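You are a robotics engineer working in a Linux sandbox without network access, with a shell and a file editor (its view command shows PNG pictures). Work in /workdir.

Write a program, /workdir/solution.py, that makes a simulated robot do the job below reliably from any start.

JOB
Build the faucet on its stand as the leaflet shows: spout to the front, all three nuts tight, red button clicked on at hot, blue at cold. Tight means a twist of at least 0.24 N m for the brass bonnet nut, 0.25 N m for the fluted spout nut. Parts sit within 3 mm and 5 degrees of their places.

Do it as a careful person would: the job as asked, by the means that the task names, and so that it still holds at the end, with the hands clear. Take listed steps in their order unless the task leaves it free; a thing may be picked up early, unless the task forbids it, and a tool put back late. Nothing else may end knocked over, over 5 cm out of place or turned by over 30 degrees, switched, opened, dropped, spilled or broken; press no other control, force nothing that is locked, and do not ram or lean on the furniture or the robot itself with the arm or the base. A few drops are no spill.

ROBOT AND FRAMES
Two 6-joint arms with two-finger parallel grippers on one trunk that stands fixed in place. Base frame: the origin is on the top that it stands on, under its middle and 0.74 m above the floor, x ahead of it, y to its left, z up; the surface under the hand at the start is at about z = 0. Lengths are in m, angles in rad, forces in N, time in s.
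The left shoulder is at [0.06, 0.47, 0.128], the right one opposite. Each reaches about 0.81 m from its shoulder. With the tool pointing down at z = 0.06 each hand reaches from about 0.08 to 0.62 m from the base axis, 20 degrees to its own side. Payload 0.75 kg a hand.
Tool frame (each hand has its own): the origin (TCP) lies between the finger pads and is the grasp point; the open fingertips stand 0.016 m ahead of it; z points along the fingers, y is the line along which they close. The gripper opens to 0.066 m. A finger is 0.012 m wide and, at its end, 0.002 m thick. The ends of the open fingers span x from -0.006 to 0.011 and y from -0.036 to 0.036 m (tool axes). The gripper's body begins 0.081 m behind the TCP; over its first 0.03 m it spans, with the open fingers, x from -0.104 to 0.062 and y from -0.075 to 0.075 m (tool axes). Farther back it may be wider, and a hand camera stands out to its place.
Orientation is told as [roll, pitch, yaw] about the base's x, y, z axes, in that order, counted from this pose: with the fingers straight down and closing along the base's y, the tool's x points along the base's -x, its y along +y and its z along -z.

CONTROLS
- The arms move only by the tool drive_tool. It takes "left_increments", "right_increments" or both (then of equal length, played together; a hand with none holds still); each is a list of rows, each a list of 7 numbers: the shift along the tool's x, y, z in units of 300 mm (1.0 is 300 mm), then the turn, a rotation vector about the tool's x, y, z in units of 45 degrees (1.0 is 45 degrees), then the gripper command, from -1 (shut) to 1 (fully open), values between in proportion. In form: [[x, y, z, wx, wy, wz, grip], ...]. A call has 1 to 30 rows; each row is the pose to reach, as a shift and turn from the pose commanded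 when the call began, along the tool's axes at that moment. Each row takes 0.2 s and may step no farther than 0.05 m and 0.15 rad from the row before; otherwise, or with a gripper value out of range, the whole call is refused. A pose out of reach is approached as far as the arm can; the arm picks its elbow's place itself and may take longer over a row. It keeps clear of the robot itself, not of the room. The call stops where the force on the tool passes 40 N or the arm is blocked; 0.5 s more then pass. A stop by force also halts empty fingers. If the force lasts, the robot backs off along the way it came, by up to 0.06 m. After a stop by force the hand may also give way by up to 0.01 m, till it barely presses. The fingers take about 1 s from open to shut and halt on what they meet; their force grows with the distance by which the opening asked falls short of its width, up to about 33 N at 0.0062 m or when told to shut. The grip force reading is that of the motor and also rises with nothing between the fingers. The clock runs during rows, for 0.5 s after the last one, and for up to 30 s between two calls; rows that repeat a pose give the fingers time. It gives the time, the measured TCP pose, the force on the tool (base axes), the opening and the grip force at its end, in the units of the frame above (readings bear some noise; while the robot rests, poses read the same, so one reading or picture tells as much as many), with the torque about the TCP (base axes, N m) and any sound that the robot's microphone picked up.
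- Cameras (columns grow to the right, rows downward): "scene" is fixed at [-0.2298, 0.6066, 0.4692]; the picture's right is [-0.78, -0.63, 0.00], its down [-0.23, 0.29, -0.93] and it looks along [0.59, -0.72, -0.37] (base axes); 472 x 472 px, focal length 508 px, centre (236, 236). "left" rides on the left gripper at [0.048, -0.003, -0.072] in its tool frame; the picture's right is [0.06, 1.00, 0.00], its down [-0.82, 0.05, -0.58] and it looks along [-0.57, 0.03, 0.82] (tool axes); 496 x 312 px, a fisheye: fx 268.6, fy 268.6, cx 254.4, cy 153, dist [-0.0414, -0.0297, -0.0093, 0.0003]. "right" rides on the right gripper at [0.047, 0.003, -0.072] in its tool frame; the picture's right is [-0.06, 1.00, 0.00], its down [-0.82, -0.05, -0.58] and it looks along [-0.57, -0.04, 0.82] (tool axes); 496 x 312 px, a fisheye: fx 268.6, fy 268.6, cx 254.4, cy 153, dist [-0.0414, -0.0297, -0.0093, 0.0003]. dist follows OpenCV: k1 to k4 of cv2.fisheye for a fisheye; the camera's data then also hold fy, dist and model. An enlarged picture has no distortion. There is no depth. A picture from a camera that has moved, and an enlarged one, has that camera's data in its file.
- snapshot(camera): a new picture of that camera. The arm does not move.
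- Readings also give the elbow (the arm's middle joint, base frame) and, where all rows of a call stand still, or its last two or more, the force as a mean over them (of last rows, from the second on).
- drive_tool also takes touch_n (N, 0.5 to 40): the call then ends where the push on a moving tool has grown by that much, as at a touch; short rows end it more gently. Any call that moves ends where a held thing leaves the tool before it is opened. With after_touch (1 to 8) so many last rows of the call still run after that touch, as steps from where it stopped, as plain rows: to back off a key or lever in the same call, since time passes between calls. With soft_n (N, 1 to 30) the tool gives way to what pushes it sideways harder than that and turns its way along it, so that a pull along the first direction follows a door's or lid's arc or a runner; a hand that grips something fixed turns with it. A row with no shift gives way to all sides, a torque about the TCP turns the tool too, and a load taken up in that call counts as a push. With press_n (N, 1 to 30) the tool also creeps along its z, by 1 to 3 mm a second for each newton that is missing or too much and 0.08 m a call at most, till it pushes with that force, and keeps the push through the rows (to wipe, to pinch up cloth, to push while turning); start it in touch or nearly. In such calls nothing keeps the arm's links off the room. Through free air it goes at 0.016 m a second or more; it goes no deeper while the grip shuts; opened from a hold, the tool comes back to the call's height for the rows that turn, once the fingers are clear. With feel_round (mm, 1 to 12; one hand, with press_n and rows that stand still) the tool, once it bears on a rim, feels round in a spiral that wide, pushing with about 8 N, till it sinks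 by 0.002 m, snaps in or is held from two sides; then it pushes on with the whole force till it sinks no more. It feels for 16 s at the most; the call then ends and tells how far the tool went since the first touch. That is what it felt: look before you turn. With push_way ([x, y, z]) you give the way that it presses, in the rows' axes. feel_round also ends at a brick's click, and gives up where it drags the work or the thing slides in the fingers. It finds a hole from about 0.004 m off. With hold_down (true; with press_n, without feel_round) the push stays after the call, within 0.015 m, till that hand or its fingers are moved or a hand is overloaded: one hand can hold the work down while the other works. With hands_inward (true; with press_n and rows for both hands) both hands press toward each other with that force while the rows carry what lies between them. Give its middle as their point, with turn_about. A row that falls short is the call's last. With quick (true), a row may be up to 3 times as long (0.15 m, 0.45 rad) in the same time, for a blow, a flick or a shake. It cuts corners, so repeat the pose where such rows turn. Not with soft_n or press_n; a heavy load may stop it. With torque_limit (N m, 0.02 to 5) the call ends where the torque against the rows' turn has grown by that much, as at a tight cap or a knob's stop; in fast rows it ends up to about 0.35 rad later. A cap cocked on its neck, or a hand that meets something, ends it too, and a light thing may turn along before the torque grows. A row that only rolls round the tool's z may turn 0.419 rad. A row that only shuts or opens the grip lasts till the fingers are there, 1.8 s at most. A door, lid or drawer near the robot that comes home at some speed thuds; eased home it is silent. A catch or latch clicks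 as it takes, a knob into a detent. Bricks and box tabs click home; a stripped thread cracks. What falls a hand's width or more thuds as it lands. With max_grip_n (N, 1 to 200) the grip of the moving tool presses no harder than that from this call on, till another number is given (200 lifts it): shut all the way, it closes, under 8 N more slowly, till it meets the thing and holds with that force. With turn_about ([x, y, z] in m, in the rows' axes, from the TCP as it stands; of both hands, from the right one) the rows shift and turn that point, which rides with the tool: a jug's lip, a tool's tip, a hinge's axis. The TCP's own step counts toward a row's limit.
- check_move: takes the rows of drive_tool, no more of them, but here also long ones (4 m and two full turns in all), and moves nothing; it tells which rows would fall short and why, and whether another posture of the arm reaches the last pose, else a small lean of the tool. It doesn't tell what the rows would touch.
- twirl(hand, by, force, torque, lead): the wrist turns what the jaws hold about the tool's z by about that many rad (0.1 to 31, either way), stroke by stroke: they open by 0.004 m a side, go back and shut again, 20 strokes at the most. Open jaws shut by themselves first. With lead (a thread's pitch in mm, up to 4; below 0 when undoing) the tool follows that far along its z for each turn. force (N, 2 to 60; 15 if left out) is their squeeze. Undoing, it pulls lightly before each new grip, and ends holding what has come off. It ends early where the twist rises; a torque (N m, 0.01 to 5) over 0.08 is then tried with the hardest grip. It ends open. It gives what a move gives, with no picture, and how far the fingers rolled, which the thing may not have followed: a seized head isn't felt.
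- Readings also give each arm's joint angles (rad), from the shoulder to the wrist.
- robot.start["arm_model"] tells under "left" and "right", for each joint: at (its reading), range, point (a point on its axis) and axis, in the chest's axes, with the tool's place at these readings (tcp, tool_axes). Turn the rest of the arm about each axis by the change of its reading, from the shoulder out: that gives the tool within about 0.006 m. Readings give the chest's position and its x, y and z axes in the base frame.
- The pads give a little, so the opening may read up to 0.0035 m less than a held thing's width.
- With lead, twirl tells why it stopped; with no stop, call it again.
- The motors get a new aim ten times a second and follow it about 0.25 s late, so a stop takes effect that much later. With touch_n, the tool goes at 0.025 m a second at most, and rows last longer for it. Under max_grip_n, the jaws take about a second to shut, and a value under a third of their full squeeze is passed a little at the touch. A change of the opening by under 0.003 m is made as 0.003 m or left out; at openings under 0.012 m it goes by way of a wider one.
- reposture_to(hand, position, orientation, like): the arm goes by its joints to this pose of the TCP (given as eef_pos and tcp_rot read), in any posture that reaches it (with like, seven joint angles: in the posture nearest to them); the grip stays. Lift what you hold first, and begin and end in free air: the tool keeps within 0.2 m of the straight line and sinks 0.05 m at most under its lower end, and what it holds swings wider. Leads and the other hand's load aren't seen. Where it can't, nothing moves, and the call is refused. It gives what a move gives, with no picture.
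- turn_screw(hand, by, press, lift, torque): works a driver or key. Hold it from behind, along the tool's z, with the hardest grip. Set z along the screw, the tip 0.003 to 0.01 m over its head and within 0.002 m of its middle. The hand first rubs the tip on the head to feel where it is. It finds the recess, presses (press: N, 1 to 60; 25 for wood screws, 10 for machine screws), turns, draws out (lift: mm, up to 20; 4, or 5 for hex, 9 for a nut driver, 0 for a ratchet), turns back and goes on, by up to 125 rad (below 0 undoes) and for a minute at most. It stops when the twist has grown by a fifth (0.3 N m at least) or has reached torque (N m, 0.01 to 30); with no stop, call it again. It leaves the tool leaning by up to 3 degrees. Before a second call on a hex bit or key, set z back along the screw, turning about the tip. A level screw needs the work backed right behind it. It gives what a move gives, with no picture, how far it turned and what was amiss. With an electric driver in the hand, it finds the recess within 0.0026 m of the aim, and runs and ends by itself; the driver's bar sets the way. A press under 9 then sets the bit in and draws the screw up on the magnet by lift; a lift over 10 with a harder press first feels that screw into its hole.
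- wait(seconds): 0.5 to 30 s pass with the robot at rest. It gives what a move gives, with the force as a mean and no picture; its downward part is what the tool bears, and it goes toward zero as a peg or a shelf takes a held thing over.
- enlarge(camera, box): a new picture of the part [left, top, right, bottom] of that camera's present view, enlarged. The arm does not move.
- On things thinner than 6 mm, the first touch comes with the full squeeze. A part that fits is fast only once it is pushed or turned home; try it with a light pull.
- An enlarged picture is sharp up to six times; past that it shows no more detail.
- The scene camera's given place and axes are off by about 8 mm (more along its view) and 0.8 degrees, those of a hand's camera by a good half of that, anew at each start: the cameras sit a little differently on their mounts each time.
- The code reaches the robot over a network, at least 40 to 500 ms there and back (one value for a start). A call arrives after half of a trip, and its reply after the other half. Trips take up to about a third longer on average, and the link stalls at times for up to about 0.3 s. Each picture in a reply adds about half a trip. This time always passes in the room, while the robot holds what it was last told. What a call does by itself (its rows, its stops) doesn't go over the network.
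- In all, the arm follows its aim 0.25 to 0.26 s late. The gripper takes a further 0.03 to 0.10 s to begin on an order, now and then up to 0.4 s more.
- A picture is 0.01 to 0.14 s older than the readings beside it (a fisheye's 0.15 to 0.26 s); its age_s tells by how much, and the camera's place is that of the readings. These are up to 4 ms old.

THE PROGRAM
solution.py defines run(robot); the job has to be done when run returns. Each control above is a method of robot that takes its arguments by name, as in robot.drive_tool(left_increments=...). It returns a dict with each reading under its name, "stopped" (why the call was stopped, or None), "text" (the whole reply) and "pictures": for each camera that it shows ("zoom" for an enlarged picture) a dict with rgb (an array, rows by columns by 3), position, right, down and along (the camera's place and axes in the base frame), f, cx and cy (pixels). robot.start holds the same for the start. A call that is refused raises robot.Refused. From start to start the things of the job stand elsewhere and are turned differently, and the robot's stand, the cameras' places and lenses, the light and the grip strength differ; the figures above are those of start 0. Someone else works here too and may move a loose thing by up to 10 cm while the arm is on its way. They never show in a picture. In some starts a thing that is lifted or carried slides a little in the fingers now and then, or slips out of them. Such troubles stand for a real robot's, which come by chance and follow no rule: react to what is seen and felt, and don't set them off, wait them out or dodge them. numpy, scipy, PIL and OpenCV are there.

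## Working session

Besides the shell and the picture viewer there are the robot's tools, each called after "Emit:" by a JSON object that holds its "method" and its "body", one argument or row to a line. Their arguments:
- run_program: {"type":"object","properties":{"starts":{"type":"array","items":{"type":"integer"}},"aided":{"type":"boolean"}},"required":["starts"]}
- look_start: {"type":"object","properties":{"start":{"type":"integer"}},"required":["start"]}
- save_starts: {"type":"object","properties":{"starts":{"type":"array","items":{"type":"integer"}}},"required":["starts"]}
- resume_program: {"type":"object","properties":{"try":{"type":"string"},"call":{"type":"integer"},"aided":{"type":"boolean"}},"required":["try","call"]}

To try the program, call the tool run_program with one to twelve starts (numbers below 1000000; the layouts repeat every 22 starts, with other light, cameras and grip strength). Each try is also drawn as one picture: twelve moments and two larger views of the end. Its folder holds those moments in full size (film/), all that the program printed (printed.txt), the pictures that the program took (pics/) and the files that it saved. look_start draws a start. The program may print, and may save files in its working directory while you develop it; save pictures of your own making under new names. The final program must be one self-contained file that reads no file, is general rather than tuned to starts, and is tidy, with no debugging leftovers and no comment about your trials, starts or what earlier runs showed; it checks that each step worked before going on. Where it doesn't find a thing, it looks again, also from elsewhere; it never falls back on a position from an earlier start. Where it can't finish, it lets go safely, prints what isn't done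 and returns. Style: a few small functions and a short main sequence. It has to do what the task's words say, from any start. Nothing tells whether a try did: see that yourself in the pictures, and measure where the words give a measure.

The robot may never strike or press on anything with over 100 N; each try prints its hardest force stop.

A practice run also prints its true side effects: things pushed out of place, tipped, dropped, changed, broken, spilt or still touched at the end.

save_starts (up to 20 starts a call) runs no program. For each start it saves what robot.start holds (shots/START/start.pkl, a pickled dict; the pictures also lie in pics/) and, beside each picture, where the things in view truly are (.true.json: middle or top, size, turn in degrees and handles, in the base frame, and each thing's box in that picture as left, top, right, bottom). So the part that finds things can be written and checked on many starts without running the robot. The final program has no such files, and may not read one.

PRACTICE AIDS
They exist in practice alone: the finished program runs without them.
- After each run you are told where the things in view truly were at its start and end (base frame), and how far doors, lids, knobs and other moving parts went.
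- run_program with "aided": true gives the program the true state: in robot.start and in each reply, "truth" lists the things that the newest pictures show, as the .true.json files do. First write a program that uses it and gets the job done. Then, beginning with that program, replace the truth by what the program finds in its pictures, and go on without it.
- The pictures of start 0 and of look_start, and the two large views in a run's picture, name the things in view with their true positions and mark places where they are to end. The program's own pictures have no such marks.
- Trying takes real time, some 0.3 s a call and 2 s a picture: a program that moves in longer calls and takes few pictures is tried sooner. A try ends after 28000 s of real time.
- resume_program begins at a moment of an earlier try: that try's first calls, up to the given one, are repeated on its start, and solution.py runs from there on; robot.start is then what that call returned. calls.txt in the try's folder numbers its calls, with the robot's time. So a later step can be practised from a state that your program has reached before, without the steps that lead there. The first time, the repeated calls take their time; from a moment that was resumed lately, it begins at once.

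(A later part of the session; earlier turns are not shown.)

```bash
cd /workdir; cat src/c_*.py src/d_*.py
```

```text
# ---------------------------------------------------------------- the arms

JOINTS = [0, 1, 3, 4, 5, 6]
OPEN = 66 * MM
WRIST, REACH = 0.2, 0.596
TOUCH = 13  # N: more than the joints' friction shows in the force
STIFFNESS = np.array([200, 200, 320, 90, 70, 14.0])
PLAY = np.array([3, 17, 6.8, 2.5, 3, 3.3]) / 1000
SAG = np.array([0, 21, 6, 0, 0, 0]) / 1000
# One finger, from its pad's face outward (tool axes): as two convex pieces, and the edge of its tip.
FINGER = np.array([[[-3.8, -0.4, 16.8], [7.6, -0.4, 16.8], [-3.8, 2.8, 16.8], [7.6, 2.8, 16.8],
                    [-11, -0.4, -25], [19, -0.4, -25], [-11, 22, -25], [19, 22, -25]],
                   [[-11, 2, -20], [19, 2, -20], [-11, 22, -20], [19, 22, -20],
                    [-14, 2, -58], [19, 2, -58], [-14, 50, -50], [19, 50, -45]]]) * MM
FINGERTIP = np.array([[7, 0, 16.3], [-3.2, 0, 16.3], [-6.7, 0, -5]]) * MM


@lru_cache(None)
def gripper(opening):
    """Points on the fingers, the gripper's body and the camera, in the tool's frame; the fingertips come first."""
    fingers = [(x, sign * (opening / MM / 2 + y), 16.5 - back) for back in range(0, 97, 6) for sign in (1, -1)
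               for x in np.linspace(max(-4 - 0.17 * back, -14), min(8 + 0.27 * back, 19), 5)
               for y in np.linspace(0, min(2.8 + 0.46 * back, 42), 3)]
    body = [(x, y, z) for x in np.linspace(-104, 62, 15) for y in np.linspace(-75, 75, 13) for z in (-81, -115)]
    camera = [(x, y, z) for x in (32, 45, 58, 70) for y in (-22, -7, 7, 22) for z in (-60, -85)]
    return np.array(fingers + body + camera) * MM


class Chain:
    """An arm's kinematics as the motors tell them, in the base frame."""

    def __init__(self, start, side):
        model, chest = start['arm_model'][side], pose(start['chest position'], np.array(start['chest axes']).T)
        self.zero, self.range = np.array(model['at'])[JOINTS], np.array(model['range'])[JOINTS]
        self.points = placed(chest, np.array(model['point'])[JOINTS])
        self.axes = unit(np.array(model['axis'])[JOINTS] @ chest[:3, :3].T)
        self.tool = chest @ pose(model['tcp'], Rotation.from_matrix(np.array(model['tool_axes']).T).as_matrix())

    def forward(self, angles):
        """The tool's pose and the Jacobian."""
        moved, points, axes = np.eye(4), [], []
        for point, axis, angle in zip(self.points, self.axes, angles - self.zero):
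            points.append(placed(moved, point))
            axes.append(moved[:3, :3] @ axis)
            rotation = turn(axis * angle)
            moved = moved @ pose(point - rotation @ point, rotation)
        tool = moved @ self.tool
        return tool, np.vstack([np.cross(axes, tool[:3, 3] - np.array(points)).T, np.transpose(axes)])

    def inverse(self, goal, angles, forward=None):
        """Joint angles for a pose, or None where it is out of reach."""
        for _ in range(40):
            tool, jacobian = (forward or self.forward)(angles)
            miss = gap(tool, goal)
            if abs(miss).max() < 2e-5:
                return angles if abs(angles[5]) < self.range[5, 1] else None
            step = np.linalg.solve(jacobian.T @ jacobian + 1e-6 * np.eye(6), jacobian.T @ miss)
            angles = angles + step * min(1, 0.4 / abs(step).max())
            angles = np.r_[np.clip(angles[:5], *self.range[:5].T), wrapped(angles[5])]
        return None


class Hand:
    """An arm with its gripper and camera. It works in the kit's frame and learns its own errors.

    The errors are: joint offsets (0-5), sag (6-7), the camera's mount (8-13), the base's place (14-17),
    the board's slide under the stand (18-20) and a rest (21-26) that holds only near where it was seen.
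    """

    SLIDE = np.array([0.5, 0.5, 1.5]) * MM
    REST = np.array([0.7, 0.7, 0.7, 2, 2, 1.5]) * MM

    def __init__(self, robot, side):
        self.robot, self.side, self.chain = robot, side, Chain(robot.start, side)
        self.outward = 1 if side == 'left' else -1
        self.seat = self.mount = invert(self.chain.tool) @ camera_pose(robot.start['pictures'][side])
        self.lens = robot.start['pictures'][side]
        self.kit = np.eye(4)
        self.errors = np.zeros(27)
        self.doubt = spread(0.03, 0.015, 0.015, 0.05, 0.02, 0.05, 0.03, 0.03, [0.004] * 3, [0.006] * 3,
                            0.03, 0.03, 0.002, 0.08, self.SLIDE, self.REST)
        self.angles = self.order = self.chain.zero
        self.bias, self.old_bias, self.lessons = np.zeros(6), np.zeros(6), 0
        self.opening, self.load, self.grip, self.snaps = OPEN, None, None, 0
        self.note(robot.start)

    # ---- where the hand is

    def base(self, errors):
        return slid(*errors[18:21]) @ upright(*errors[14:18]) @ invert(self.kit)

    def camera(self, errors=None, angles=None):
        errors, angles = self.errors if errors is None else errors, self.angles if angles is None else angles
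        forearm = 0.3 * np.cos(angles[1] + angles[2] - 1.37)
        sag = np.array([0, errors[6] * (0.306 * np.sin(angles[1] + 0.196) + forearm - 0.45), errors[7] * (forearm - 0.3), 0, 0, 0])
        tool = self.base(errors) @ self.chain.forward(angles + errors[:6] + sag)[0]
        return nudged(tool, errors[21:]) @ nudged(self.mount, errors[8:14])

    def true_forward(self, angles):
        axes = self.base(self.errors)[:3, :3]
        return self.camera(angles=angles) @ invert(self.seat), np.kron(np.eye(2), axes) @ self.chain.forward(angles)[1]

    @property
    def tool(self):
        return self.true_forward(self.angles)[0]

    def angles_for(self, goal, near=None):
        return self.chain.inverse(goal, self.angles if near is None else near, self.true_forward)

    @property
    def shoulder(self):
        return placed(self.base(self.errors), self.chain.points[1])

    def arm(self, tool):
        """From the shoulder to the wrist, for a pose of the tool."""
        return placed(tool, -WRIST * UP) - self.shoulder

    def within_reach(self, tool):
        """The pose, drawn in toward the shoulder if need be."""
        arm = self.arm(tool)
        excess = np.hypot(*arm[:2]) - np.sqrt(REACH ** 2 - arm[2] ** 2)
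        return pose(tool[:3, 3] - max(excess, 0) * unit(arm * [1, 1, 0]), tool[:3, :3])

    def above(self, goal):
        return self.tool[2, 3] - goal[2, 3]

    def note(self, reply):
        """Takes in the readings of a reply."""
        self.reply, side = reply, self.side
        self.width, self.force = reply[side + '_width'], np.array(reply[side + '_wrist_force'])
        self.twist = reply[side + '_moment'][2]
        rotation = Rotation.from_euler('xyz', reply[side + '_tcp_rot']).as_matrix() @ pointing(0)
        self.arrive(pose(reply[side + '_eef_pos'], rotation), np.array(reply[side + '_joint angles'])[JOINTS])

    def arrive(self, tool, near):
        """Follows the hand to a read pose; the farther it went, the less of the local rest holds."""
        angles = self.chain.inverse(tool, near)
        angles = near if angles is None else angles
        keep = np.ones(27)
        keep[21:] = np.exp(-np.linalg.norm((angles - self.angles) * [1, 1, 0.6, 1, 0.6, 0.3]) / 0.6)
        self.errors = self.errors * keep
        self.doubt = self.doubt * np.outer(keep, keep) + np.diag(np.r_[np.zeros(21), self.REST ** 2] * (1 - keep ** 2))
        self.angles = angles

    # ---- seeing

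    def fingers(self):
        """The fingers' pieces in the camera's frame."""
        to_camera = invert(self.seat)
        return [placed(to_camera, (piece + [0, self.width / 2, 0]) * [1, sign, 1]) for piece in FINGER for sign in (1, -1)]

    def picture(self, box, hidden=()):
        picture = self.robot.enlarge(camera=self.side, box=[float(edge) for edge in box])['pictures']['zoom']
        return View(picture, self.camera(), [*self.fingers(), *hidden])

    def close_up(self, points, margin=10 * MM):
        """An enlarged picture of the points, as far as they lie round the fingers."""
        camera, lens = self.camera(), self.lens
        local = (points - camera[:3, 3]) @ camera[:3, :3]
        matrix = np.array([[lens['f'], 0, lens['cx']], [0, lens['fy'], lens['cy']], [0, 0, 1]])
        pixels = cv2.fisheye.projectPoints(local[None], np.zeros(3), np.zeros(3), matrix, np.array(lens['dist']))[0][0]
        margin *= lens['f'] / np.linalg.norm(local, axis=1).min()
        return self.picture([*np.clip(pixels.min(0) - margin, (100, 0), (370, 270)), *np.clip(pixels.max(0) + margin, (140, 40), (410, 310))])

    def locate(self):
        """Finds where the hand truly is from the kit's edges in a wide picture; returns that, or None if they did not show."""
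        view = self.picture([60, 0, 450, 220], [placed(invert(self.seat), self.load.cloud())] if self.load else [])
        slide = self.errors[18:21]
        self.doubt[18:21, 18:21] += spread(self.SLIDE)

        def mismatch(errors):
            return np.r_[gap(view.camera, self.camera(errors)), errors[18:21] - slide]

        _, jacobian = slopes(lambda more: mismatch(self.errors + more), 27)
        for widening in (1, 9, 50):
            rest = spread([0.2 * MM] * 3, [0.001] * 3, [0] * 3) * widening
            step, information, share = fit(view, kit_outline, lambda more: nudged(view.camera, more[:6]),
                                           jacobian @ self.doubt @ jacobian.T * widening + rest,
                                           bent=lambda points, more: with_board_slid(points, slide + more[6:]))
            if share > 0.4:
                break
        else:
            log('  LOCATE FAILED %.2f' % share, keep(view, 'locate'))  #D
            return None
        if widening > 1 or np.linalg.norm(step[:3]) > 2.5 * MM or share < 0.55: log('   locate', widening, '%.2f' % share, mm(step[:6]))  #D
        self.doubt[21:, 21:] += rest[:6, :6]
        doubt = jacobian @ self.doubt @ jacobian.T
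        gain = self.doubt @ jacobian.T @ np.linalg.inv(doubt)
        self.doubt = self.doubt - gain @ (doubt - np.linalg.inv(np.linalg.inv(doubt) + information)) @ gain.T
        view.camera, slide = nudged(view.camera, step[:6]), slide + step[6:]
        for _ in range(3):
            self.errors = self.errors - gain @ mismatch(self.errors)
        return view

    def find_fingertips(self):
        """How well the open fingertips show, and how the camera sits by that."""
        view, guess = self.picture([120, 20, 390, 290]), nudged(self.mount, self.errors[8:14])
        view.clear[3:-3, 3:-3] = 1
        tips = [(FINGERTIP[::sign] + [0, self.width / 2, 0]) * [1, sign, 1] for sign in (1, -1)]
        outline = joined([(points, along, -0.6) for tip in tips for points, along in segments(tip, 0.5 * MM)])
        step, _, share = fit(view, lambda eye: outline, lambda more: nudged(guess, more), spread([2.5 * MM] * 3, 0.001, 0.001, 0.007))
        log('   tips %.2f' % share, mm(step))  #D
        return share, nudged(guess, step)

    # ---- moving

    def send(self, orders, **options):
        """Drives through joint orders; tells whether nothing stopped it."""
        queue, haste = [], 3 if 'quick' in options else 1
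        for before, order in zip([self.order, *orders], orders):
            step = gap(self.chain.forward(before)[0], self.chain.forward(order)[0])
            count = int(max(np.linalg.norm(step[:3]) / 0.044, np.linalg.norm(step[3:]) / 0.145) / haste) + 1
            queue += [before + (order - before) * (k + 1) / count for k in range(count)]
        for first in range(0, len(queue), 30):
            start, batch = invert(self.chain.forward(self.order)[0]), queue[first:first + 30]
            steps = [gap(np.eye(4), start @ self.chain.forward(order)[0]) for order in batch]
            rows = [[*map(float, step / ([0.3] * 3 + [np.pi / 4] * 3)), 2 * self.opening / OPEN - 1] for step in steps]
            self.note(self.robot.drive_tool(**{self.side + '_increments': rows}, **options))
            trace_call(self, batch)  #D
            self.order = batch[-1]
            self.snaps += 'snap' in self.reply['text'] or 'click' in self.reply['text']
            if self.old_bias is None and (self.reply['stopped'] or self.force[2] > 2 * TOUCH):
                self.old_bias = self.bias
            if self.reply['stopped']:
                self.order = self.angles
                return False
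        return True

    def restate(self):
        """Sets the commanded pose anew, in free air: at the start, after a stop and after a hard push it is known only roughly."""
        self.bias, self.old_bias = self.old_bias, None
        order = np.clip(self.angles + self.lead(self.angles), *self.chain.range.T)
        tool = self.chain.forward(order)[0]
        before = self.tool  #D
        with suppress(self.robot.Refused):
            self.note(self.robot.reposture_to(hand=self.side, position=tool[:3, 3].tolist(), like=np.insert(order, 2, 0).tolist(),
                                              orientation=Rotation.from_matrix(tool[:3, :3] @ pointing(0).T).as_euler('xyz').tolist()))
            self.order = order
        log('   restate', mm(gap(before, self.tool)), self.force, self.order is order)  #D

    def learn(self, angles, shares):
        """Makes up for a share of how far the hand has ended from joint angles, along and about each axis."""
        jacobian = self.chain.forward(angles)[1]
        self.bias = self.bias + np.linalg.solve(jacobian, shares * (jacobian @ (angles - self.angles)))

    def lead(self, angles, way=np.zeros(6), press=0):
        """How far the order has to run ahead of joints that turn that way while the hand presses down."""
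        lever = self.chain.forward(angles)[1][2]
        lead = self.bias - SAG + way * PLAY - press * lever / STIFFNESS
        lead[1] += (lever[1] + 0.4) * (0.035 - 0.027 * way[1])
        return lead

    def follow(self, path, press=None, way=np.zeros(6), **options):
        """Goes through joint angles. In free air (no press) it learns from how far it ends off."""
        orders, last = [], self.angles
        for angles in path:
            turning = abs(angles - last) > 5e-4
            way, last = np.where(turning, np.sign(angles - last), way), np.where(turning, angles, last)
            orders.append(np.clip(last + self.lead(last, way, press or 0), *self.chain.range.T))
        done = self.send([(self.order + orders[0]) / 2, *orders, orders[-1]], **options)
        if done and press is None and self.force[2] < TOUCH:
            self.lessons += 1
            self.learn(last, np.maximum([0.3, 0.3, 0.5, 0.5, 0.5, 0.3], 1 / self.lessons))
        return done

    def path(self, goals, pace):
        """Joint angles along straight lines through the poses."""
        start, path = self.tool, [self.angles]
        for goal in goals:
            step = gap(start, goal)
            count = int(max(np.linalg.norm(step[:3]) / pace, np.linalg.norm(step[3:]) / 0.11)) + 1
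            for k in range(count):
                path.append(self.angles_for(nudged(start, step * (k + 1) / count), path[-1]))
                if path[-1] is None:
                    raise Trouble('a place is out of reach')
            start = goal
        return path[1:]

    def move(self, *goals, pace=30 * MM, press=None):
        if not self.follow(self.path(goals, pace), press):
            raise Trouble(f'the {self.side} hand was stopped: {self.reply["stopped"]}')

    def settle(self, goal, slack):
        """Goes to a pose gently, and again while it ends too high or more than slack to the side; a touch from below ends it."""
        trace = []  #D
        for _ in range(8):
            self.move(goal, pace=4 * MM)
            trace.append('%.1f/%.1f' % (np.linalg.norm(gap(goal, self.tool)[:2]) / MM, self.above(goal) / MM))  #D
            if self.force[2] > TOUCH or self.above(goal) < 0.8 * MM and np.linalg.norm(gap(goal, self.tool)[:2]) < slack:
                break
        log('   settle', *trace)  #D

    def inch(self, aim, most, way=1, clear=np.inf):
        """Steps down (or up) to just past aim, or until most newtons move the hand no farther.

        Down to the height clear above aim it is free, and steers for the line through aim.
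        """
        push, snaps, step = 0, self.snaps, 3 * MM
        trace = []  #D
        while push <= most and way * self.above(aim) > -2 * MM and self.snaps == snaps:
            height = self.above(aim)
            angles = self.path([raised(aim, height - way * step)], 1)[-1]
            order = angles + self.lead(angles, way * self.downward(), way * push)
            if not self.send([(self.order + order) / 2, order]):
                self.check_stop()
                break
            if self.above(aim) > clear:
                self.learn(angles, np.array([0.4, 0.4, 0, 0, 0, 0]))
            gone = way * (height - self.above(aim))
            trace.append('%.1f/%.0f' % (self.above(aim) / MM, self.force[2]) + ('~%.1f' % (np.linalg.norm(gap(aim, self.tool)[:2]) / MM)) * int(clear < 1))  #D
            push = max(0, push + 4 * (gone < step / 2) - 2 * (gone > 1.5 * step))
            if self.force[2] > 32 and gone < 0.6 * MM:
                break
        if trace: log('   sink' if way > 0 else '   up', most, ' '.join(trace if len(trace) < 8 else trace[:2] + ['..'] + trace[-4:]), mm(gap(aim, self.tool))[:2])  #D

    def check_stop(self):
        """A stop by force is no trouble while pressing; any other is."""
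        if 'force' not in self.reply['stopped']:
            raise Trouble(f'the {self.side} hand was stopped: {self.reply["stopped"]}')

    def rise(self, height, pace=5 * MM):
        self.move(self.within_reach(raised(self.tool, height)), pace=pace, press=0)

    def jaws(self, opening):
        self.opening = opening
        self.send([self.order])
        self.send([self.order] * 2)

    def holding(self):
        """Whether the fingers are as far apart as their grip on the load should leave them."""
        return abs(self.width - self.opening) > MM and abs(self.width / MM - self.grip.width) < self.grip.give

    def downward(self):
        """The way that the joints turn when the hand sinks."""
        return np.clip(2 * np.linalg.solve(self.true_forward(self.angles)[1], [0, 0, -1, 0, 0, 0]), -1, 1)


# ---------------------------------------------------------------- the kinds of part
# A colour is a list of ranges of log(R/G), log(B/G) and log(G), in hundredths, against the board's wood.

CHROME = [((-32, 10, -90), (12, 46, 90))]
BRASS = [((-12, -150, -90), (30, -22, 90)), ((-26, 12, 10), (0, 42, 90))]
WHITE = [((-28, 8, 5), (0, 42, 90))]
BLACK = [((-32, -8, -250), (16, 55, -72))]
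BRICK = [((34, -6, -85), (72, 26, -15))]
GREEN = [((-110, -35, -100), (-45, 18, 45))]
RED = [((74, 12, -170), (160, 62, -40))]
BLUE = [((-110, 68, -110), (-46, 150, 10))]


@dataclass(frozen=True, eq=False)
class Grip:
    """How the fingers hold a part (mm and degrees, in the part's frame)."""
    low: float
    approach: float
    width: float
    release: float
    shut: float = 0
    give: float = 3
    along: float = 0
    aside: float = 0
    spins: tuple = tuple(range(0, 360, 15))
    pitches: tuple = (0, 4, -4, 8, -8, 12, -12, 17, -17, 22, -22)

    def tool(self, spin, pitch):
        """The tool's pose, with the fingertips' lower corner at the height low."""
        axes = pointing(spin * DEGREE, pitch * DEGREE)
        height = self.low + 4 * np.cos(pitch * DEGREE) + 5.5 * abs(np.sin(pitch * DEGREE))
        return pose((np.array([self.along, 0, height]) - axes @ [1.9, self.aside, 12]) * MM, axes)


@dataclass(frozen=True, eq=False)
class Kind:
    """A kind of part: how it looks and may lie about, and how the fingers fit it, press on its face, carry it and turn it."""
    name: str
    shape: Shape
    colour: list
    spots: np.ndarray
    clarity: float
    grip: Grip
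    face: Grip
    count: int = 1
    rests: tuple = (np.eye(4),)
    carry: Grip = None
    lever: Grip = None
    falls: tuple = ()
    droop: float = 0


def rests(yaws=(0,), pitch=0, height=0):
    """Poses in which a part may rest on a level top."""
    return tuple(pose(height * MM * UP, turn(yaw * DEGREE * UP) @ turn(pitch * DEGREE * LEFT)) for yaw in yaws)


def face(height, opening):
    """The fingertips set on a part's top, on both sides of what sticks out of it."""
    return Grip(height, opening, 0, opening + 9, pitches=(0, 4, 8, 12))


deck_plate = Kind('deck plate', PLATE, CHROME, np.array([(x, y, 12) for x in (-19, 19) for y in (-110, -40, 40, 110)]), 0.3,
                  Grip(1.5, 66, 55, 66, spins=(90, 270)), face(14, 31), rests=rests(np.arange(0, 180, 1.5)),
                  carry=Grip(2.5, 26, 14, 26, aside=21, spins=(90, 270)))
seal_ring = Kind('seal ring', RING, BLACK, circle(16.5, 4, 8), 0.3, Grip(-3, 52, 39, 50, shut=38.8, spins=tuple(range(0, 360, 30))),
                 face(4, 31), 2, rests() + rests(height=8))
FREE_RING = replace(seal_ring.grip, shut=37.4)
red_button = Kind('red button', BUTTON, RED, circle(4, 12), 0.35, Grip(3, 33, 19.6, 33), face(13.5, 0))
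blue_button = replace(red_button, name='blue button', colour=BLUE, clarity=0.25)
gasket = Kind('gasket', GASKET, BRICK, circle(8.5, 2.5), 0.3, Grip(-2, 37, 24, 36), face(2.5, 13), 2, rests() + rests(height=8.4))
diverter = Kind('diverter', DIVERTER, GREEN, np.outer([21, 25, 29, 33], UP), 0.15, Grip(24, 27, 11.5, 24), face(36, 0),
                rests=rests() + rests(range(0, 360, 10), 90, 6.5), carry=Grip(28, 17.5, 11.5, 20))
cartridge = Kind('cartridge', CARTRIDGE, WHITE, circle(8, 25), 0.25, Grip(30, 24, 7, 22), face(27, 13), 2,
                 falls=rests(range(0, 360, 6), 92, 12))
bonnet_nut = Kind('bonnet nut', BONNET, BRASS, circle(10, 22), 0.25, Grip(6, 46, 31, 46, spins=tuple(range(0, 360, 60))), face(22, 14), 2,
                  rests(range(0, 60, 10)))
dome = Kind('dome', DOME, CHROME, circle(13, 36), 0.35, Grip(10, 64, 49, 62), face(37.7, 14), 2)
between_arms = Grip(5, 38, 23, 35, give=4, spins=(45, 135, 225, 315))
handle = Kind('handle', HANDLE, CHROME, np.r_[circle(26, 14, 4), circle(17, 13, 4)], 0.18, between_arms, face(20, 12), 2,
              rests(range(0, 90, 6)), lever=between_arms)
spout = Kind('spout', SPOUT, CHROME, np.r_[circle(16, 42, 4), [(x, 0, z) for x, z in ((35, 24), (60, 30), (90, 45), (120, 60), (145, 64))]], 0.2,
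             Grip(32.5, 54, 39.6, 54, spins=(90, 270), pitches=(0, 4, -4, 8, -8)), face(42, 31),
             rests=sum((rests(range(0, 360, 2), pitch, pitch / 3) for pitch in (3, 7, 11, 15)), ()), droop=11,
             carry=Grip(17, 34, 15, 36, along=55, spins=(0, 180)), lever=Grip(38, 34, 15, 30, along=100, spins=(0, 180)))
spout_nut = Kind('spout nut', CAP, CHROME, circle(9, 27), 0.28, Grip(8, 52, 37, 50), face(29, 0))

# The kinds that are surest to be known come first.
KINDS = (deck_plate, seal_ring, red_button, blue_button, gasket, diverter, cartridge, bonnet_nut, dome, handle, spout, spout_nut)


@dataclass(eq=False)
class Part:
    kind: Kind
    place: np.ndarray

    def cloud(self):
        return placed(self.place, self.kind.shape.cloud)
```

```bash
cd /workdir; cat src/e_*.py src/f_*.py
```

```text
# ---------------------------------------------------------------- the bench

CELL = 2 * MM
XS, YS = np.arange(-0.26, 0.3, CELL), np.arange(-0.52, 0.52, CELL)
X, Y = np.meshgrid(XS, YS, indexing='ij')
ON_BOARD, ON_STAND = ((x0 < X) & (X < x1) & (y0 < Y) & (Y < y1) for x0, x1, y0, y1 in (BOARD, STAND))
FLOOR = np.where(ON_STAND, STAND_TOP, ON_BOARD * BOARD_TOP)
KERBS = cv2.dilate(FLOOR, np.ones((3, 3), np.uint8))
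LEAFLET = np.maximum(X - BOARD[1] - 3 * MM, 0) * 1.75 * (abs(Y) < 0.27)
POSTS = np.vstack([shape.cloud + [0, y, STAND_TOP] for shape, y in ((SIDE_POST, HOT), (MIDDLE_POST, MIDDLE), (SIDE_POST, COLD))])
BARE = [((-52, 38, -60), (-26, 65, 25)), ((-9, -12, -50), (10, 12, 30))]


def cells(points):
    return tuple(np.clip(((points[..., k] - ticks[0]) / CELL + 0.5).astype(int), 0, len(ticks) - 1) for k, ticks in enumerate((XS, YS)))


def swollen(image, radius):
    size = 2 * round(radius / CELL) + 1
    return cv2.dilate(image.astype(np.float32), cv2.getStructuringElement(cv2.MORPH_ELLIPSE, (size, size)))


def relief(points):
    """A height map of points."""
    heights = np.zeros(X.shape)
    np.maximum.at(heights, cells(points), points[:, 2])
    return cv2.morphologyEx(heights, cv2.MORPH_CLOSE, np.ones((3, 3), np.uint8))


def tones(view):
    """The picture's colours against that of the board."""
    rgb, shown = overhead(view, XS, YS, BOARD_TOP)
    wood = rgb[shown & ON_BOARD & (swollen(ON_STAND, 20 * MM) == 0)] + 5
    warmth = wood[:, 0] / wood[:, 2]
    ratio = (cv2.GaussianBlur(view.rgb, None, 0.7) + 5) / (np.median(wood[warmth >= np.percentile(warmth, 25)], 0) if len(wood) else 150)
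    return (np.log(ratio) @ [[100, 0, 0], [-100, -100, 100], [0, 100, 0]]).astype(np.float32)


def coloured(tone, colour):
    return np.any([cv2.inRange(tone, low, high) for low, high in colour], 0)


class Survey:
    """Several wide views of the bench, searched together."""

    def __init__(self, views):
        self.views, self.tones = views, [tones(view) for view in views]
        self.near = [np.hypot(X - view.eye[0], Y - view.eye[1]) < 0.34 for view in views]

    def gathered(self, images, heights):
        """For each cell: the sum of the views' images at that height over it, and how many views show it."""
        total = np.zeros((*X.shape, 2))
        for view, near, image in zip(self.views, self.near, images):
            pixels = view.pixels(np.c_[X[near], Y[near], heights[near]])
            x, y = np.clip(pixels + 0.5, 0, np.array(image.shape[::-1]) - 1).astype(int).T
            total[near] += np.c_[image[y, x], np.ones(len(x))] * view.clear[y, x, None]
        return total[..., 0], total[..., 1]

    def candidates(self, kind, rests, free):
        """The likeliest ways for the kind to rest, each with the cells where the colours allow it."""
        images, shares, options = [coloured(tone, kind.colour) for tone in self.tones], {}, []
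        for rest in rests:
            share = 0
            for x, y, z in np.round(placed(rest, kind.spots * MM) / [CELL, CELL, 4 * MM]).astype(int):
                if z not in shares:
                    votes, voters = self.gathered(images, FLOOR + z * 4 * MM)
                    votes = (votes / (voters + 0.3)).astype(np.float32)
                    shares[z] = free * (votes - cv2.blur(votes, (45, 45)) / 3)
                share = share + np.roll(shares[z], (-x, -y), (0, 1)) / len(kind.spots)
            options.append(((share * free).max(), rest, np.flatnonzero(free & (share > 0.3))))
        return [(rest, chosen) for _, rest, chosen in sorted(options, key=lambda option: -option[0])[:60] if len(chosen)]

    def clarity(self, shape, rest, feet):
        """How clearly the views show the shape's outline, for each of these places of its foot."""
        total, axes = np.zeros((2, len(feet))), rest[:3, :3]
        tiles = np.floor(feet[:, :2] / 0.07) @ [1, 100]
        for tile in np.unique(tiles):
            chosen = np.flatnonzero(tiles == tile)
            middle = feet[chosen].mean(0)
            for view, near in zip(self.views, self.near):
                if near[cells(middle)] and view.shows(view.pixels(feet[chosen] + 10 * MM * UP)).any():
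                    points, along = rough_outline(shape, tuple(np.round(5 * unit(view.eye - middle) @ axes)))
                    total[:, chosen] += view.agreement(points @ axes.T, along @ axes.T, feet[chosen], 1.2 * MM)
        return total[0] / (total[1] + 0.5)

    def resting(self, shape, place):
        """How a part near the board's edge rests: tipped steeply across it only if the views bear that out."""
        tipped = settled(shape, place)
        if tilt(tipped) < 0.35:
            return tipped
        return max(place, tipped, key=lambda way: self.clarity(shape, way, way[:3, 3] + lattice(2 * MM, MM, BACK, LEFT)).max())

    def find(self, kind, rests, count, free):
        """Up to count parts of a kind; the cells that they take up are struck from free."""
        sightings, parts = [], []
        for rest, chosen in self.candidates(kind, rests, free & ~(ON_STAND & (len(rests) > 100))):
            feet = np.c_[X.flat[chosen], Y.flat[chosen], FLOOR.flat[chosen]] + rest[:3, 3]
            clarity = self.clarity(kind.shape, rest, feet)
            sightings += [(clarity[k], pose(feet[k], rest[:3, :3])) for k in np.flatnonzero(clarity > kind.clarity)]
        for clarity, place in sorted(sightings, key=lambda sighting: -sighting[0]):
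            if len(parts) <= count and free[cells(placed(place, kind.spots * MM))].all():  #D
                log('   found', kind.name, '%.2f' % clarity, brief(place), 'SPARE' if len(parts) == count else '')  #D
                if len(parts) == count: break  #D
            if len(parts) < count and free[cells(placed(place, kind.spots * MM))].all():
                parts.append(Part(kind, self.resting(kind.shape, place)))
                free &= ~footprint(parts[-1], 4 * MM)
        return parts

    def clutter(self):
        """A height map of all that shows on the board, such as holders, and of bulky things beside it."""
        edges, voters = self.gathered([np.hypot(*view.grain(1.0)[..., :2].T).T for view in self.views], FLOOR + 8 * MM)
        low = cv2.medianBlur((edges > 0.3 * (voters + 1)).astype(np.uint8), 3) > 0
        low &= swollen(~ON_BOARD | ON_STAND, 8 * MM) == 0
        heights = (BOARD_TOP + 16 * MM) * (swollen(swollen(low, 4 * MM) == 0, 8 * MM) == 0)
        bare, solid = [coloured(tone, BARE) for tone in self.tones], ~ON_BOARD & (LEAFLET == 0)
        for height in (40 * MM, 60 * MM, 80 * MM):
            votes, voters = self.gathered(bare, np.full(X.shape, height))
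            solid &= (votes == 0) & (voters > 1)
            heights[swollen(swollen(~solid, 14 * MM) == 0, 14 * MM) > 0] = height
        return heights


def settled(shape, place):
    """The pose that a part takes where it lies across the edge of the board."""
    points = placed(place, shape.cloud)
    floor = FLOOR[cells(points)]
    if np.ptp(floor) != BOARD_TOP:
        return place
    levers = np.c_[np.ones(len(points)), points[:, :2] - place[:2, 3]]
    rise, along_x, along_y = linprog(levers.mean(0), -levers, points[:, 2] - floor, bounds=(None, None)).x
    return nudged(place, np.array([0, 0, rise, along_y, -along_x, 0])) if np.hypot(along_x, along_y) > 0.05 else place


def footprint(part, margin):
    """The cells that a part covers, with its holes and a margin."""
    covered = cv2.morphologyEx(relief(part.cloud() + UP), cv2.MORPH_CLOSE, cv2.getStructuringElement(cv2.MORPH_ELLIPSE, (17, 17)))
    return swollen(covered, margin) > 0


class Room:
    """Tells how far points keep from a height map."""

    def __init__(self, heights):
        self.layers = np.array([-swollen(-heights, 2 * MM), *(swollen(heights, margin * MM) for margin in range(0, 13, 2))])

    def clearance(self, points):
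        """In mm, up to 12; -2 where they graze it and -4 where they hit it."""
        return 2 * (self.layers[(slice(None), *cells(points))] < points[:, 2]).all(1).sum() - 4

    def lift(self, points):
        """How far the points must rise to pass over everything near them."""
        return (self.layers[-1][cells(points)] - points[:, 2]).max()


class Bench:
    """The two hands, and what they know of the things on the bench."""

    def __init__(self, robot):
        self.hands = Hand(robot, 'right'), Hand(robot, 'left')
        self.loose, self.fitted, self.clutter = [], [], np.zeros(X.shape)
        self.busy, self.near_post = None, False

    @property
    def snaps(self):
        return sum(hand.snaps for hand in self.hands)

    def heights(self, without=None):
        clouds = [part.cloud() for part in self.loose + self.fitted if part is not without]
        return np.maximum.reduce([FLOOR, LEAFLET, relief(np.vstack([POSTS, *clouds]))])

    def top(self, place):
        """The height of a post with what is on it."""
        return self.heights()[np.hypot(X - place[0, 3], Y - place[1, 3]) < 15 * MM].max()

    def rooms(self, part):
        """What surely, and what may be in the way of the fingers that handle a part."""
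        heights = self.heights(without=part) * (swollen(relief(POSTS), 10 * MM) == 0)
        return Room(heights), Room(np.maximum(heights, self.clutter * ~footprint(part, 6 * MM)))

    def nearest_hand(self, place):
        return min(self.hands, key=lambda hand: np.linalg.norm(place[:3, 3] - hand.shoulder))

    def park(self):
        if self.busy:
            self.travel(self.busy, pose([-0.05, 0.39 * self.busy.outward, 0.26], pointing(-0.5 * self.busy.outward)))
        self.busy = None

    def travel(self, hand, goal):
        """Takes a hand to a pose, over whatever lies between and with the other hand out of the way."""
        if self.busy is not hand:
            self.park()
        self.busy, origin, goal = hand, hand.tool, hand.within_reach(goal)
        end, stretch = hand.angles_for(goal), gap(origin, goal)[:3]
        if end is None:
            raise Trouble('a place is out of reach')
        room = Room(np.maximum(np.maximum(self.heights(), self.clutter), 85 * MM))
        body = np.vstack([gripper(hand.opening), *([hand.load.cloud()] if hand.load else [])])
        shares = np.linspace(0, 1, 2 + int(max(np.linalg.norm(stretch) / 0.025, abs(end - hand.angles).max() / 0.1)))
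        way = [pose(origin[:3, 3] + share * stretch, hand.true_forward(hand.angles + share * (end - hand.angles))[0][:3, :3])
               for share in shares]
        lifts = np.array([max(room.lift(placed(tool, body)), 0) + 12 * MM for tool in way])
        lifts = (lifts - 0.5 * abs(shares[:, None] - shares) * np.linalg.norm(stretch[:2])).max(1)
        way = [*map(raised, way, lifts), *(raised(goal, height * MM) for height in (12, 8, 5, 2.5, 0))]
        if hand.old_bias is not None:
            hand.rise(lifts[0] + 10 * MM, pace=20 * MM)
            hand.restate()
        hand.move(*map(hand.within_reach, way))

    def look_from(self, hand, x, y, z, inward, lean=0):
        """A located view from the hand's own side of the bench, or None."""
        hand.opening = OPEN
        self.travel(hand, pose([x, y * hand.outward, z], pointing(-inward * hand.outward, lean)))
        return hand.locate()


# ---------------------------------------------------------------- getting to know the bench

def find_stand(bench):
    right, left = bench.hands
    right.restate()
    left.restate()
    left.move(pose([0.22, 0.33, 0.27], pointing(-0.5)))
    for x, y, yaw in ((0.33, -0.15, 0), (0.25, -0.1, 0), (0.3, -0.2, 0.5), (0.3, -0.05, -0.5)):
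        right.move(pose([x, y, 0.28], pointing(yaw)))
        kit = find_kit(right.picture([20, 0, 490, 200]))
        if kit is not None:
            right.kit = left.kit = kit
            return
    raise Trouble('the stand is nowhere to be seen')


def calibrate(bench):
    """Lets each hand learn its errors from the kit, and where its fingertips are."""
    base = np.zeros(4)
    for hand in bench.hands:
        hand.errors[14:18], sightings = base, []
        views = [bench.look_from(hand, 0, *where) for where in ((0.2, 0.22, 0), (0.2, 0.22, 0.7), (0.28, 0.2, 1.5), (0.2, 0.17, 0.3, 0.35))]
        for where in ((0.28, 0.14, 0.5), (0.25, 0.16, -0.5), (0.25, 0.14, 1, 0.3), (0.22, 0.14, 0), (0.3, 0.17, 0.2)):
            if sum(share > 0.75 for share, _ in sightings) < 2:
                views.append(bench.look_from(hand, 0, *where))
                sightings.append(hand.find_fingertips())
        share, hand.seat = max(sightings, key=lambda sighting: sighting[0])
        if share < 0.5 or sum(view is not None for view in views) < 3:
            raise Trouble(f'the {hand.side} hand cannot find its bearings')
        base = hand.errors[14:18]


VIEWPOINTS = ((0, 0.17, 0, 0), (0.03, 0.17, 1.2, 0.2), (0.02, 0.27, 1.57, 0), (0.02, 0.38, 1.57, 0), (0.08, 0.28, 0, 0.1),
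              (-0.02, 0.27, -0.3, 0), (-0.12, 0.24, 0, 0))


def survey(bench, wanted):
    """Finds the parts that are still to be fitted; it looks again from elsewhere while the wanted kind is missing."""
    views = []
    for back, out in ((0, 0), (-0.07, -0.06), (0.03, 0.06)):
        for hand in sorted(bench.hands, key=lambda hand: hand is not bench.busy):
            views += [bench.look_from(hand, x + back, y + out, 0.19, inward, lean) for x, y, inward, lean in VIEWPOINTS]
        for view in filter(None, views[-14:]): keep(view, 'wide')  #D
        seen, bench.loose = Survey([view for view in views if view]), []
        free = (LEAFLET == 0) & (swollen(relief(POSTS), 2 * MM) == 0)
        for kind in KINDS:
            missing = kind.count - sum(part.kind is kind for part in bench.fitted)
            for rests in (kind.rests, kind.falls):
                parts = seen.find(kind, rests, missing, free) if missing and rests else []
                bench.loose += parts
                missing -= len(parts)
        bench.clutter = seen.clutter()
        if any(part.kind is wanted for part in bench.loose):
            return
    raise Trouble(f'no {wanted.name} is to be seen')


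# ---------------------------------------------------------------- planning

GRAZING = 100
STEEP = (45, -45, 52, -52, 60, -60, 67, -67, 80, -80, 90, -90)


@dataclass
class Carry:
    """A way to take a part to a goal; hold is the tool's pose in the part's frame."""
    hand: Hand
    part: Part
    grip: Grip
    hold: np.ndarray
    goal: np.ndarray


def effort(hand, tool, above, opening, rooms, easy_roll=1.3):
    """How awkward it is for a hand to come down by so much to a pose; infinite where it cannot."""
    arm = hand.arm(raised(tool, above))
    stretch = np.linalg.norm(arm)
    if stretch > 0.592 or np.hypot(*arm[:2]) < 0.17:
        return np.inf
    points = np.vstack([placed(tool, gripper(opening)), placed(raised(tool, above / 2), gripper(OPEN))])
    sure, likely = (room.clearance(points) for room in rooms)
    roll, lean = wrapped(bearing(-tool[:, 0]) - bearing(arm)), np.pi - tilt(tool)
    costs = np.array([(12 - sure) / 4, (12 - likely) / 8, max(stretch - 0.56, 0) / 0.015, roll / easy_roll])
    return costs @ costs + lean / 0.12 + GRAZING * (sure < 0) if sure > -4 and lean < 1.2 else np.inf


def holds(part, grip):
    """Each way for the fingers to take the part where it lies, with how far the floor keeps them up."""
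    for pitch in STEEP if tilt(part.place) > 1 else grip.pitches:
        for spin in grip.spins:
            tool = part.place @ grip.tool(spin, pitch)
            tips = placed(tool, gripper(grip.approach * MM)[:30])
            lift = max((KERBS[cells(tips)] + 0.8 * MM - tips[:, 2]).max(), 0)
            if abs(tool[2, 1]) < 0.25 and lift < 7 * MM:
                yield invert(part.place) @ raised(tool, lift), lift


def plan(bench, part, grip, goals, above, least=np.inf):
    """The least awkward way to bring a part down by so much to one of the goals (each with a cost), or None.

    A light grip closes across the arm's direction, where the hand is steadiest.
    """
    rooms, easy_roll = bench.rooms(part), 0.3 if grip.shut else 1.3
    takes = [(effort(hand, part.place @ hold, 55 * MM, grip.approach * MM, rooms, easy_roll) + lift / (2 * MM), hand, hold)
             for hold, lift in holds(part, grip) for hand in bench.hands]
    best = None
    for take, hand, hold in sorted(takes, key=lambda option: option[0]):
        for extra, goal in goals:
            if take + extra >= least:
                break
            total = take + extra + effort(hand, raised(goal @ hold, 4 * MM), above, grip.release * MM, rooms)
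            if total < least and all(hand.angles_for(place @ hold) is not None for place in (part.place, goal, raised(goal, above))):
                least, best = total, Carry(hand, part, grip, hold, goal)
    if best: log('  plan', part.kind.name, best.hand.side, '%.1f' % least, brieft(part.place @ best.hold), '->', brieft(best.goal @ best.hold))  #D
    return best


def come_over(bench, part, grip):
    """Brings the handiest hand over a part on its post; gives that hand and its pose in the part's frame."""
    rooms = bench.rooms(part)
    options = [(effort(hand, part.place @ hold, 25 * MM, grip.approach * MM, rooms)
                + (np.linalg.norm(gap(hand.tool, part.place @ hold)[3:]) if hand is bench.busy else 4), hand, hold)
               for hold, _ in holds(part, grip) for hand in bench.hands]
    _, hand, hold = min(options, key=lambda option: option[0])
    tool, hand.opening = part.place @ hold, OPEN * 0.6
    bench.travel(hand, raised(tool, max(bench.top(part.place) + 26 * MM - tool[2, 3], 25 * MM)))
    hand.locate()
    hand.jaws(grip.approach * MM)
    hand.settle(hand.within_reach(raised(tool, hand.above(tool) - 5 * MM)), 0.8 * MM)
    return hand, hold


def free_places(bench, part, seat):
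    """Where a part can be laid down, each place with what it costs to take it to its seat from there."""
    taken = (np.maximum(bench.heights(), bench.clutter) > FLOOR) | ON_STAND
    barred = (swollen(taken, 22 * MM) > 0) | (swollen(FLOOR, 12 * MM) + swollen(-FLOOR, 12 * MM) > 0)
    kind, hand, rooms, places = part.kind, bench.nearest_hand(seat), bench.rooms(part), []
    ways, tools = rests(range(0, 360, 30), kind.droop, kind.droop / 3), [kind.grip.tool(spin, 0) for spin in kind.grip.spins[::3] + kind.grip.spins[-1:]]
    if tilt(part.place) > 1:
        ways, tools = (kind.rests + kind.falls)[1::4], [kind.grip.tool(0, 52), kind.grip.tool(180, -52)]
    for spot in lattice(0.3, 0.015, BACK, LEFT):
        if -0.18 < spot[0] < 0.15 and not barred[cells(spot)]:
            cost = None
            for rest in ways:
                goal = raised(pose(spot), FLOOR[cells(spot)]) @ rest
                if not barred[cells(placed(goal, kind.shape.cloud[::15]))].any():
                    if cost is None or not kind.shape.round or tilt(rest) > 1:
                        cost = min(effort(hand, raised(goal @ tool, 4 * MM), 55 * MM, kind.grip.approach * MM, rooms) for tool in tools)
                    places.append((cost + np.linalg.norm(gap(goal, seat)[:2]) / 0.04, goal))
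    return sorted(places, key=lambda place: place[0])
```

```bash
cd /workdir; cat src/g_*.py
```

```text
# ---------------------------------------------------------------- taking and laying down

SLIDES = np.vstack([lattice(MM, 0.5 * MM, BACK, LEFT) - depth * MM * UP for depth in range(3, 13)])
TILTS = np.array([vector for vector in lattice(0.85, 0.12, BACK, LEFT) if np.linalg.norm(vector) < 0.85])


def sight(hand, part, shifts, swing):
    """A part's pose and how clearly it shows, from a close look; it may be shifted, and its far end swung round.

    If that suits clearly better, a held part has slid down in the fingers, and a ring is cocked.
    """
    shape, held = part.kind.shape, part is hand.load
    place = hand.tool @ part.place if held else part.place
    view = hand.close_up(placed(place, shape.cloud))
    turns = np.zeros((1, 3)) if shape.round and tilt(place) < 1 else lattice(swing / shape.size, MM / shape.size, UP)
    found, clarity = match(view, shape, place, shifts, turns)
    others = [match(view, shape, place, SLIDES, turns)] if held else []
    if part.kind is seal_ring:
        others.append(match(view, shape, upright(*place[:3, 3], bearing(place[:, 0])), lattice(10 * MM, MM, BACK, LEFT), TILTS))
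    for other, then in others:
        if then > 1.1 * clarity: log('   other? %.2f -> %.2f' % (clarity, then), mm(gap(place, other)))  #D
        step = gap(found, other)
        if then > 1.25 * max(clarity, 0.7 * part.kind.clarity) and (step[2] < -3 * MM or np.hypot(*step[3:5]) > 0.1):
            found, clarity = other, then
    tag = ('held ' if hand.load else 'pre ' if shifts[:, 0].any() else 'set ') + part.kind.name  #D
    log('  ', tag, keep_fit(view, tag, shape, found, guess=place), brief(found), 'moved', mm(gap(place, found))[[0, 1, 2, 5]], 'c %.2f' % clarity, truth(hand.robot, tag, found), 'slide', (hand.errors[18:20] / MM).round(1))  #D
    return found, clarity / part.kind.clarity


def see_load(hand):
    """Looks how the part sits in the fingers; tells whether it shows there much as it was gripped."""
    place, clarity = sight(hand, hand.load, lattice(3 * MM, 0.5 * MM, BACK, LEFT), 6 * MM)
    step, hand.load.place = gap(hand.tool @ hand.load.place, place), invert(hand.tool) @ place
    return clarity > 0.7 and step[2] > -4 * MM and np.hypot(*step[3:5]) < 0.2


def in_fingers(hand, look=False):
    """Whether the load is still held: a firm grip tells by its width, a light one only by sight."""
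    if hand.grip.shut:
        return see_load(hand)
    if look and hand.holding():
        see_load(hand)
    return hand.holding()


def check_grip(hand, look=False):
    if not in_fingers(hand, look):
        raise Trouble(f'the {hand.load.kind.name} is not in the fingers')


def take_hold(hand, part, grip, hold):
    """Brings the open fingers down round a part and grips it; beside a thin part they first feel for the floor."""
    tool = part.place @ hold
    hand.settle(tool, (0.5 if grip.shut else 1.5) * MM)
    if part.cloud()[:, 2].max() < FLOOR[cells(part.place[:3, 3])] + 5 * MM:
        hand.inch(tool, 4)
        hand.follow([hand.angles], 0)
    log('   reach', mm(gap(tool, hand.tool)), hand.force)  #D
    if hand.above(tool) > 2.5 * MM:
        raise Trouble(f'something keeps the fingers from the {part.kind.name}')
    hand.jaws(grip.shut * MM)
    log('   shut', mm(gap(tool, hand.tool))[:3], 'w %.1f' % (hand.width / MM), 'f', hand.reply[hand.side + '_grasp_force'])  #D
    hand.grip, hand.load = grip, Part(part.kind, invert(hand.tool) @ part.place)
    hand.load.place[1, 3] = invert(hold)[1, 3]
    if not grip.shut:
        check_grip(hand)


def pick_up(bench, carry):
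    """Looks at a part closely, grips and raises it. Tells whether it has it, or else has to plan for it anew."""
    hand, part, grip = carry.hand, carry.part, carry.grip
    hand.opening, hand.load, planned = OPEN, None, part.place @ carry.hold
    above = min(part.cloud()[:, 2].max() - planned[2, 3] + 30 * MM, 55 * MM)
    bench.travel(hand, raised(planned, above))
    hand.locate()
    part.place, clarity = sight(hand, part, lattice(6 * MM, 0.5 * MM, BACK, LEFT), 6 * MM)
    tool = part.place @ carry.hold
    if clarity < 0.6:
        raise Trouble(f'the {part.kind.name} is not where it was')
    if np.hypot(*gap(planned, tool)[3:5]) > 0.2:
        return False
    hand.jaws(grip.approach * MM)
    hand.settle(raised(tool, above - 8 * MM), 1.2 * MM)
    take_hold(hand, part, grip, carry.hold)
    if grip.shut:
        hand.inch(raised(tool, hand.above(tool) + 4 * MM), 24, way=-1, clear=-np.inf)
        if not see_load(hand):
            let_go(hand)
            part.place = part.place @ upright(0, 0, 0, 10 * DEGREE)
            return False
    hand.rise(15 * MM, pace=MM)
    hand.rise(25 * MM)
    check_grip(hand)
    bench.loose.remove(part)
    return True


def let_go(hand):
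    """Opens the fingers and draws them up clear of the part; returns that."""
    part, hand.load = Part(hand.load.kind, hand.tool @ hand.load.place), None
    hand.follow([hand.angles], 0)
    hand.jaws(hand.grip.release * MM)
    hand.rise(max(part.cloud()[:, 2].max() + 22 * MM - hand.tool[2, 3], 20 * MM))
    return part


def lay_down(bench, hand, goal):
    tool = goal @ invert(hand.load.place)
    bench.travel(hand, raised(tool, 12 * MM))
    check_grip(hand)
    hand.inch(tool, 4, clear=2 * MM)
    part = let_go(hand)
    log('   laid', brief(part.place))  #D
    part.place = pose([*part.place[:2, 3], goal[2, 3]], goal[:3, :3])
    bench.loose.append(part)
    return part


def open_hand(hand):
    if hand.load:
        let_go(hand)
    else:
        hand.jaws(min(hand.width + 8 * MM, OPEN))
        hand.rise(30 * MM)


def free_hand(bench):
    """After a mishap: lays down what the hand still holds and returns it, else opens the hand and draws it up."""
    hand = bench.busy
    if hand is None:
        return None
    if hand.load and hand.holding():
        part, hold = Part(hand.load.kind, hand.tool @ hand.load.place), invert(hand.load.place)
        rooms, places = bench.rooms(part), free_places(bench, part, part.place)[:400]
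        _, goal = min(places, key=lambda place: place[0] + effort(hand, raised(place[1] @ hold, 4 * MM), 30 * MM, hand.grip.release * MM, rooms))
        hand.rise(np.clip(bench.top(part.place) + 5 * MM - part.place[2, 3], 5 * MM, 90 * MM))
        return lay_down(bench, hand, goal)
    open_hand(hand)
    return None


# ---------------------------------------------------------------- fitting by touch

TIGHT = 0.45  # N m at the wrist's motor: what the nuts need, the joint's friction and a margin


SEARCH = np.c_[np.r_[np.zeros((2, 3)), circle(1.4 * MM, 0)[[0, 3, 1, 4, 2, 5]]], np.zeros((8, 3))]


def find_way_on(hand, aim, rim):
    """Sets the held part on the mouth of its post, at the height rim above aim, hopping about until it goes in; gives the aim that fits."""
    for hop, shift in enumerate(SEARCH):
        target = nudged(aim, shift)
        if hop:
            hand.rise(4 * MM, pace=2 * MM)
            hand.settle(raised(target, rim + 5 * MM), 0.6 * MM)
        depth = min(2 * MM, rim)
        hand.inch(raised(target, rim - depth), 4, clear=depth + MM)
        if hand.above(aim) < rim - 1.8 * MM:
            return target
    raise Trouble(f'the {hand.load.kind.name} does not find its way on')


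def wiggle(hand, aim, radius):
    """Presses lightly and feels round in a circle, with a slight twist."""
    centre = raised(aim, hand.above(aim) - MM)
    steps = [size * radius * np.array([np.cos(angle), np.sin(angle), 0, 0, 0, 10 * np.sin(2 * angle)])
             for angle, size in zip(np.arange(12) * np.pi / 4, [0.5, *[1] * 9, 0.5, 0])]
    if not hand.follow(hand.path([nudged(centre, step) for step in steps], 1), 5, hand.downward()):
        hand.check_stop()
    log('   wiggle %.1f' % (radius / MM), mm(gap(aim, hand.tool))[:3])  #D


def lower(hand, aim, push, slack):
    """Brings the held part down its post until the hand is at aim or within slack of it, feeling for the way where it is held up."""
    hand.inch(aim, 4)
    level, tries = hand.above(aim), 0
    while hand.above(aim) > (1.5 * MM if tries < 2 else slack):
        if tries == 4:
            raise Trouble(f'the {hand.load.kind.name} does not go on')
        tries += 1
        wiggle(hand, aim, (0.2 + tries) * MM)
        hand.inch(aim, push)
        if hand.above(aim) < level - 4 * MM:
            level, tries = hand.above(aim), 1


def press_on(bench, part, push, below, spin):
    """Presses on a part's face until it gives no more; tells how far it stands above its place, down to so far below."""
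    hand, hold = come_over(bench, part, replace(part.kind.face, spins=(spin, spin + 180)))
    aim = part.place @ hold
    hand.inch(raised(aim, -below), push)
    if hand.above(aim) > 2 * MM and push > 4:
        wiggle(hand, aim, 1.2 * MM)
        hand.inch(raised(aim, -below), push)
    proud = hand.above(aim)
    hand.follow([hand.angles], 0)
    hand.opening = part.kind.face.release * MM
    hand.rise(15 * MM)
    log('   proud %.1f' % (proud / MM))  #D
    return proud


def screw_stroke(hand, rows):
    """Turns the held nut clockwise by two thirds of a turn, pressing lightly; tells whether it got tight on the way."""
    clockwise = -np.sign(hand.true_forward(hand.angles)[1][5, 5]) * np.eye(6)[5]
    order = hand.angles + hand.lead(hand.angles, hand.downward(), 2) * (clockwise == 0)
    for stretch in np.linspace(0, 240 * DEGREE, rows + 1)[1:].reshape(-1, 30):
        if not hand.send([order + clockwise * angle for angle in stretch], torque_limit=0.12):
            break
    else:
        log('   stroke', brieft(hand.tool), 'w %.1f Mz %.2f' % (hand.width / MM, hand.twist), hand.force)  #D
        return False
    order[5] = hand.angles[5]
    for _ in range(12):
        order = order + clockwise * 3 * DEGREE
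        if not hand.send([order] * 2):
            raise Trouble('a nut jams')
        log('    creep', brieft(hand.tool), 'lag %.2f Mz %.2f w %.1f' % ((order - hand.angles) @ clockwise * STIFFNESS[5], hand.twist, hand.width / MM))  #D
        if hand.twist > TIGHT:
            return True
    return False


def tighten(bench, part, seat, brisk=0):
    """Screws a nut down to the height seat, stroke by stroke; the first so many may be brisk."""
    hand, grip = bench.nearest_hand(part.place), part.kind.grip
    first = bearing(hand.arm(part.place)) + 135 * DEGREE
    position, flat = [*part.place[:2, 3], seat + grip.tool(0, 0)[2, 3] + 3 * MM], bearing(part.place[:, 0])
    hand.opening = grip.release * MM
    for stroke in range(12):
        tool = pose(position, pointing(first + wrapped(flat - first, 60 * DEGREE)))
        if stroke == 0:
            bench.travel(hand, raised(tool, 45 * MM))
            hand.locate()
            hand.settle(raised(tool, 35 * MM), 1.5 * MM)
        else:
            hand.follow([np.r_[hand.angles[:5], hand.angles_for(tool)[5]]], 0, quick=True)
        hand.move(tool, pace=5 * MM)
        hand.jaws(0)
        if not -3 < hand.width / MM - grip.width < 7:
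            raise Trouble(f'the fingers missed the {part.kind.name}')
        tight, flat = screw_stroke(hand, 30 if stroke < brisk else 60), bearing(-hand.tool[:, 0])
        hand.follow([hand.angles], 0)
        hand.jaws(grip.release * MM)
        part.place = upright(*position[:2], seat if tight else part.place[2, 3], flat)
        if tight:
            return hand.rise(20 * MM)
    raise Trouble(f'the {part.kind.name} does not get tight')


def skew(bench, part, yaws):
    """Looks how a part is turned on its post; tells how far that is from the nearest of the yaws."""
    hand, middle, size = bench.nearest_hand(part.place), part.cloud().mean(0), part.kind.shape.size
    for side in (0, 0.6, -0.6):
        hand.opening = OPEN
        over = upright(*middle[:2], 0.19 + size / 5, bearing(hand.arm(part.place)) + side)
        bench.travel(hand, over @ pose([-0.03, 0, 0], pointing(0)))
        hand.locate()
        place, clarity = sight(hand, part, lattice(MM, 0.5 * MM, UP), min(0.8 * size, 50 * MM))
        if clarity > 0.8:
            part.place = upright(*part.place[:3, 3], bearing(place[:, 0]))
            return min((wrapped(bearing(place[:, 0]) - yaw * DEGREE) for yaw in yaws), key=abs)
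    raise Trouble(f'the {part.kind.name} does not show on its post')


def swing(bench, part, angle):
    """Turns a part on its post."""
    hand, hold = come_over(bench, part, part.kind.lever)
    take_hold(hand, part, part.kind.lever, hold)
    aim = goal = part.place @ upright(0, 0, 0, angle) @ invert(hand.load.place)
    for _ in range(4):
        hand.move(aim, pace=2 * MM, press=0)
        aim = nudged(aim, 0.8 * gap(hand.tool, goal) * [1, 1, 0, 0, 0, 1])
        log('    swing', mm(gap(goal, hand.tool)), hand.force)  #D
    part.place = upright(*part.place[:3, 3], bearing(let_go(hand).place[:, 0]))
```

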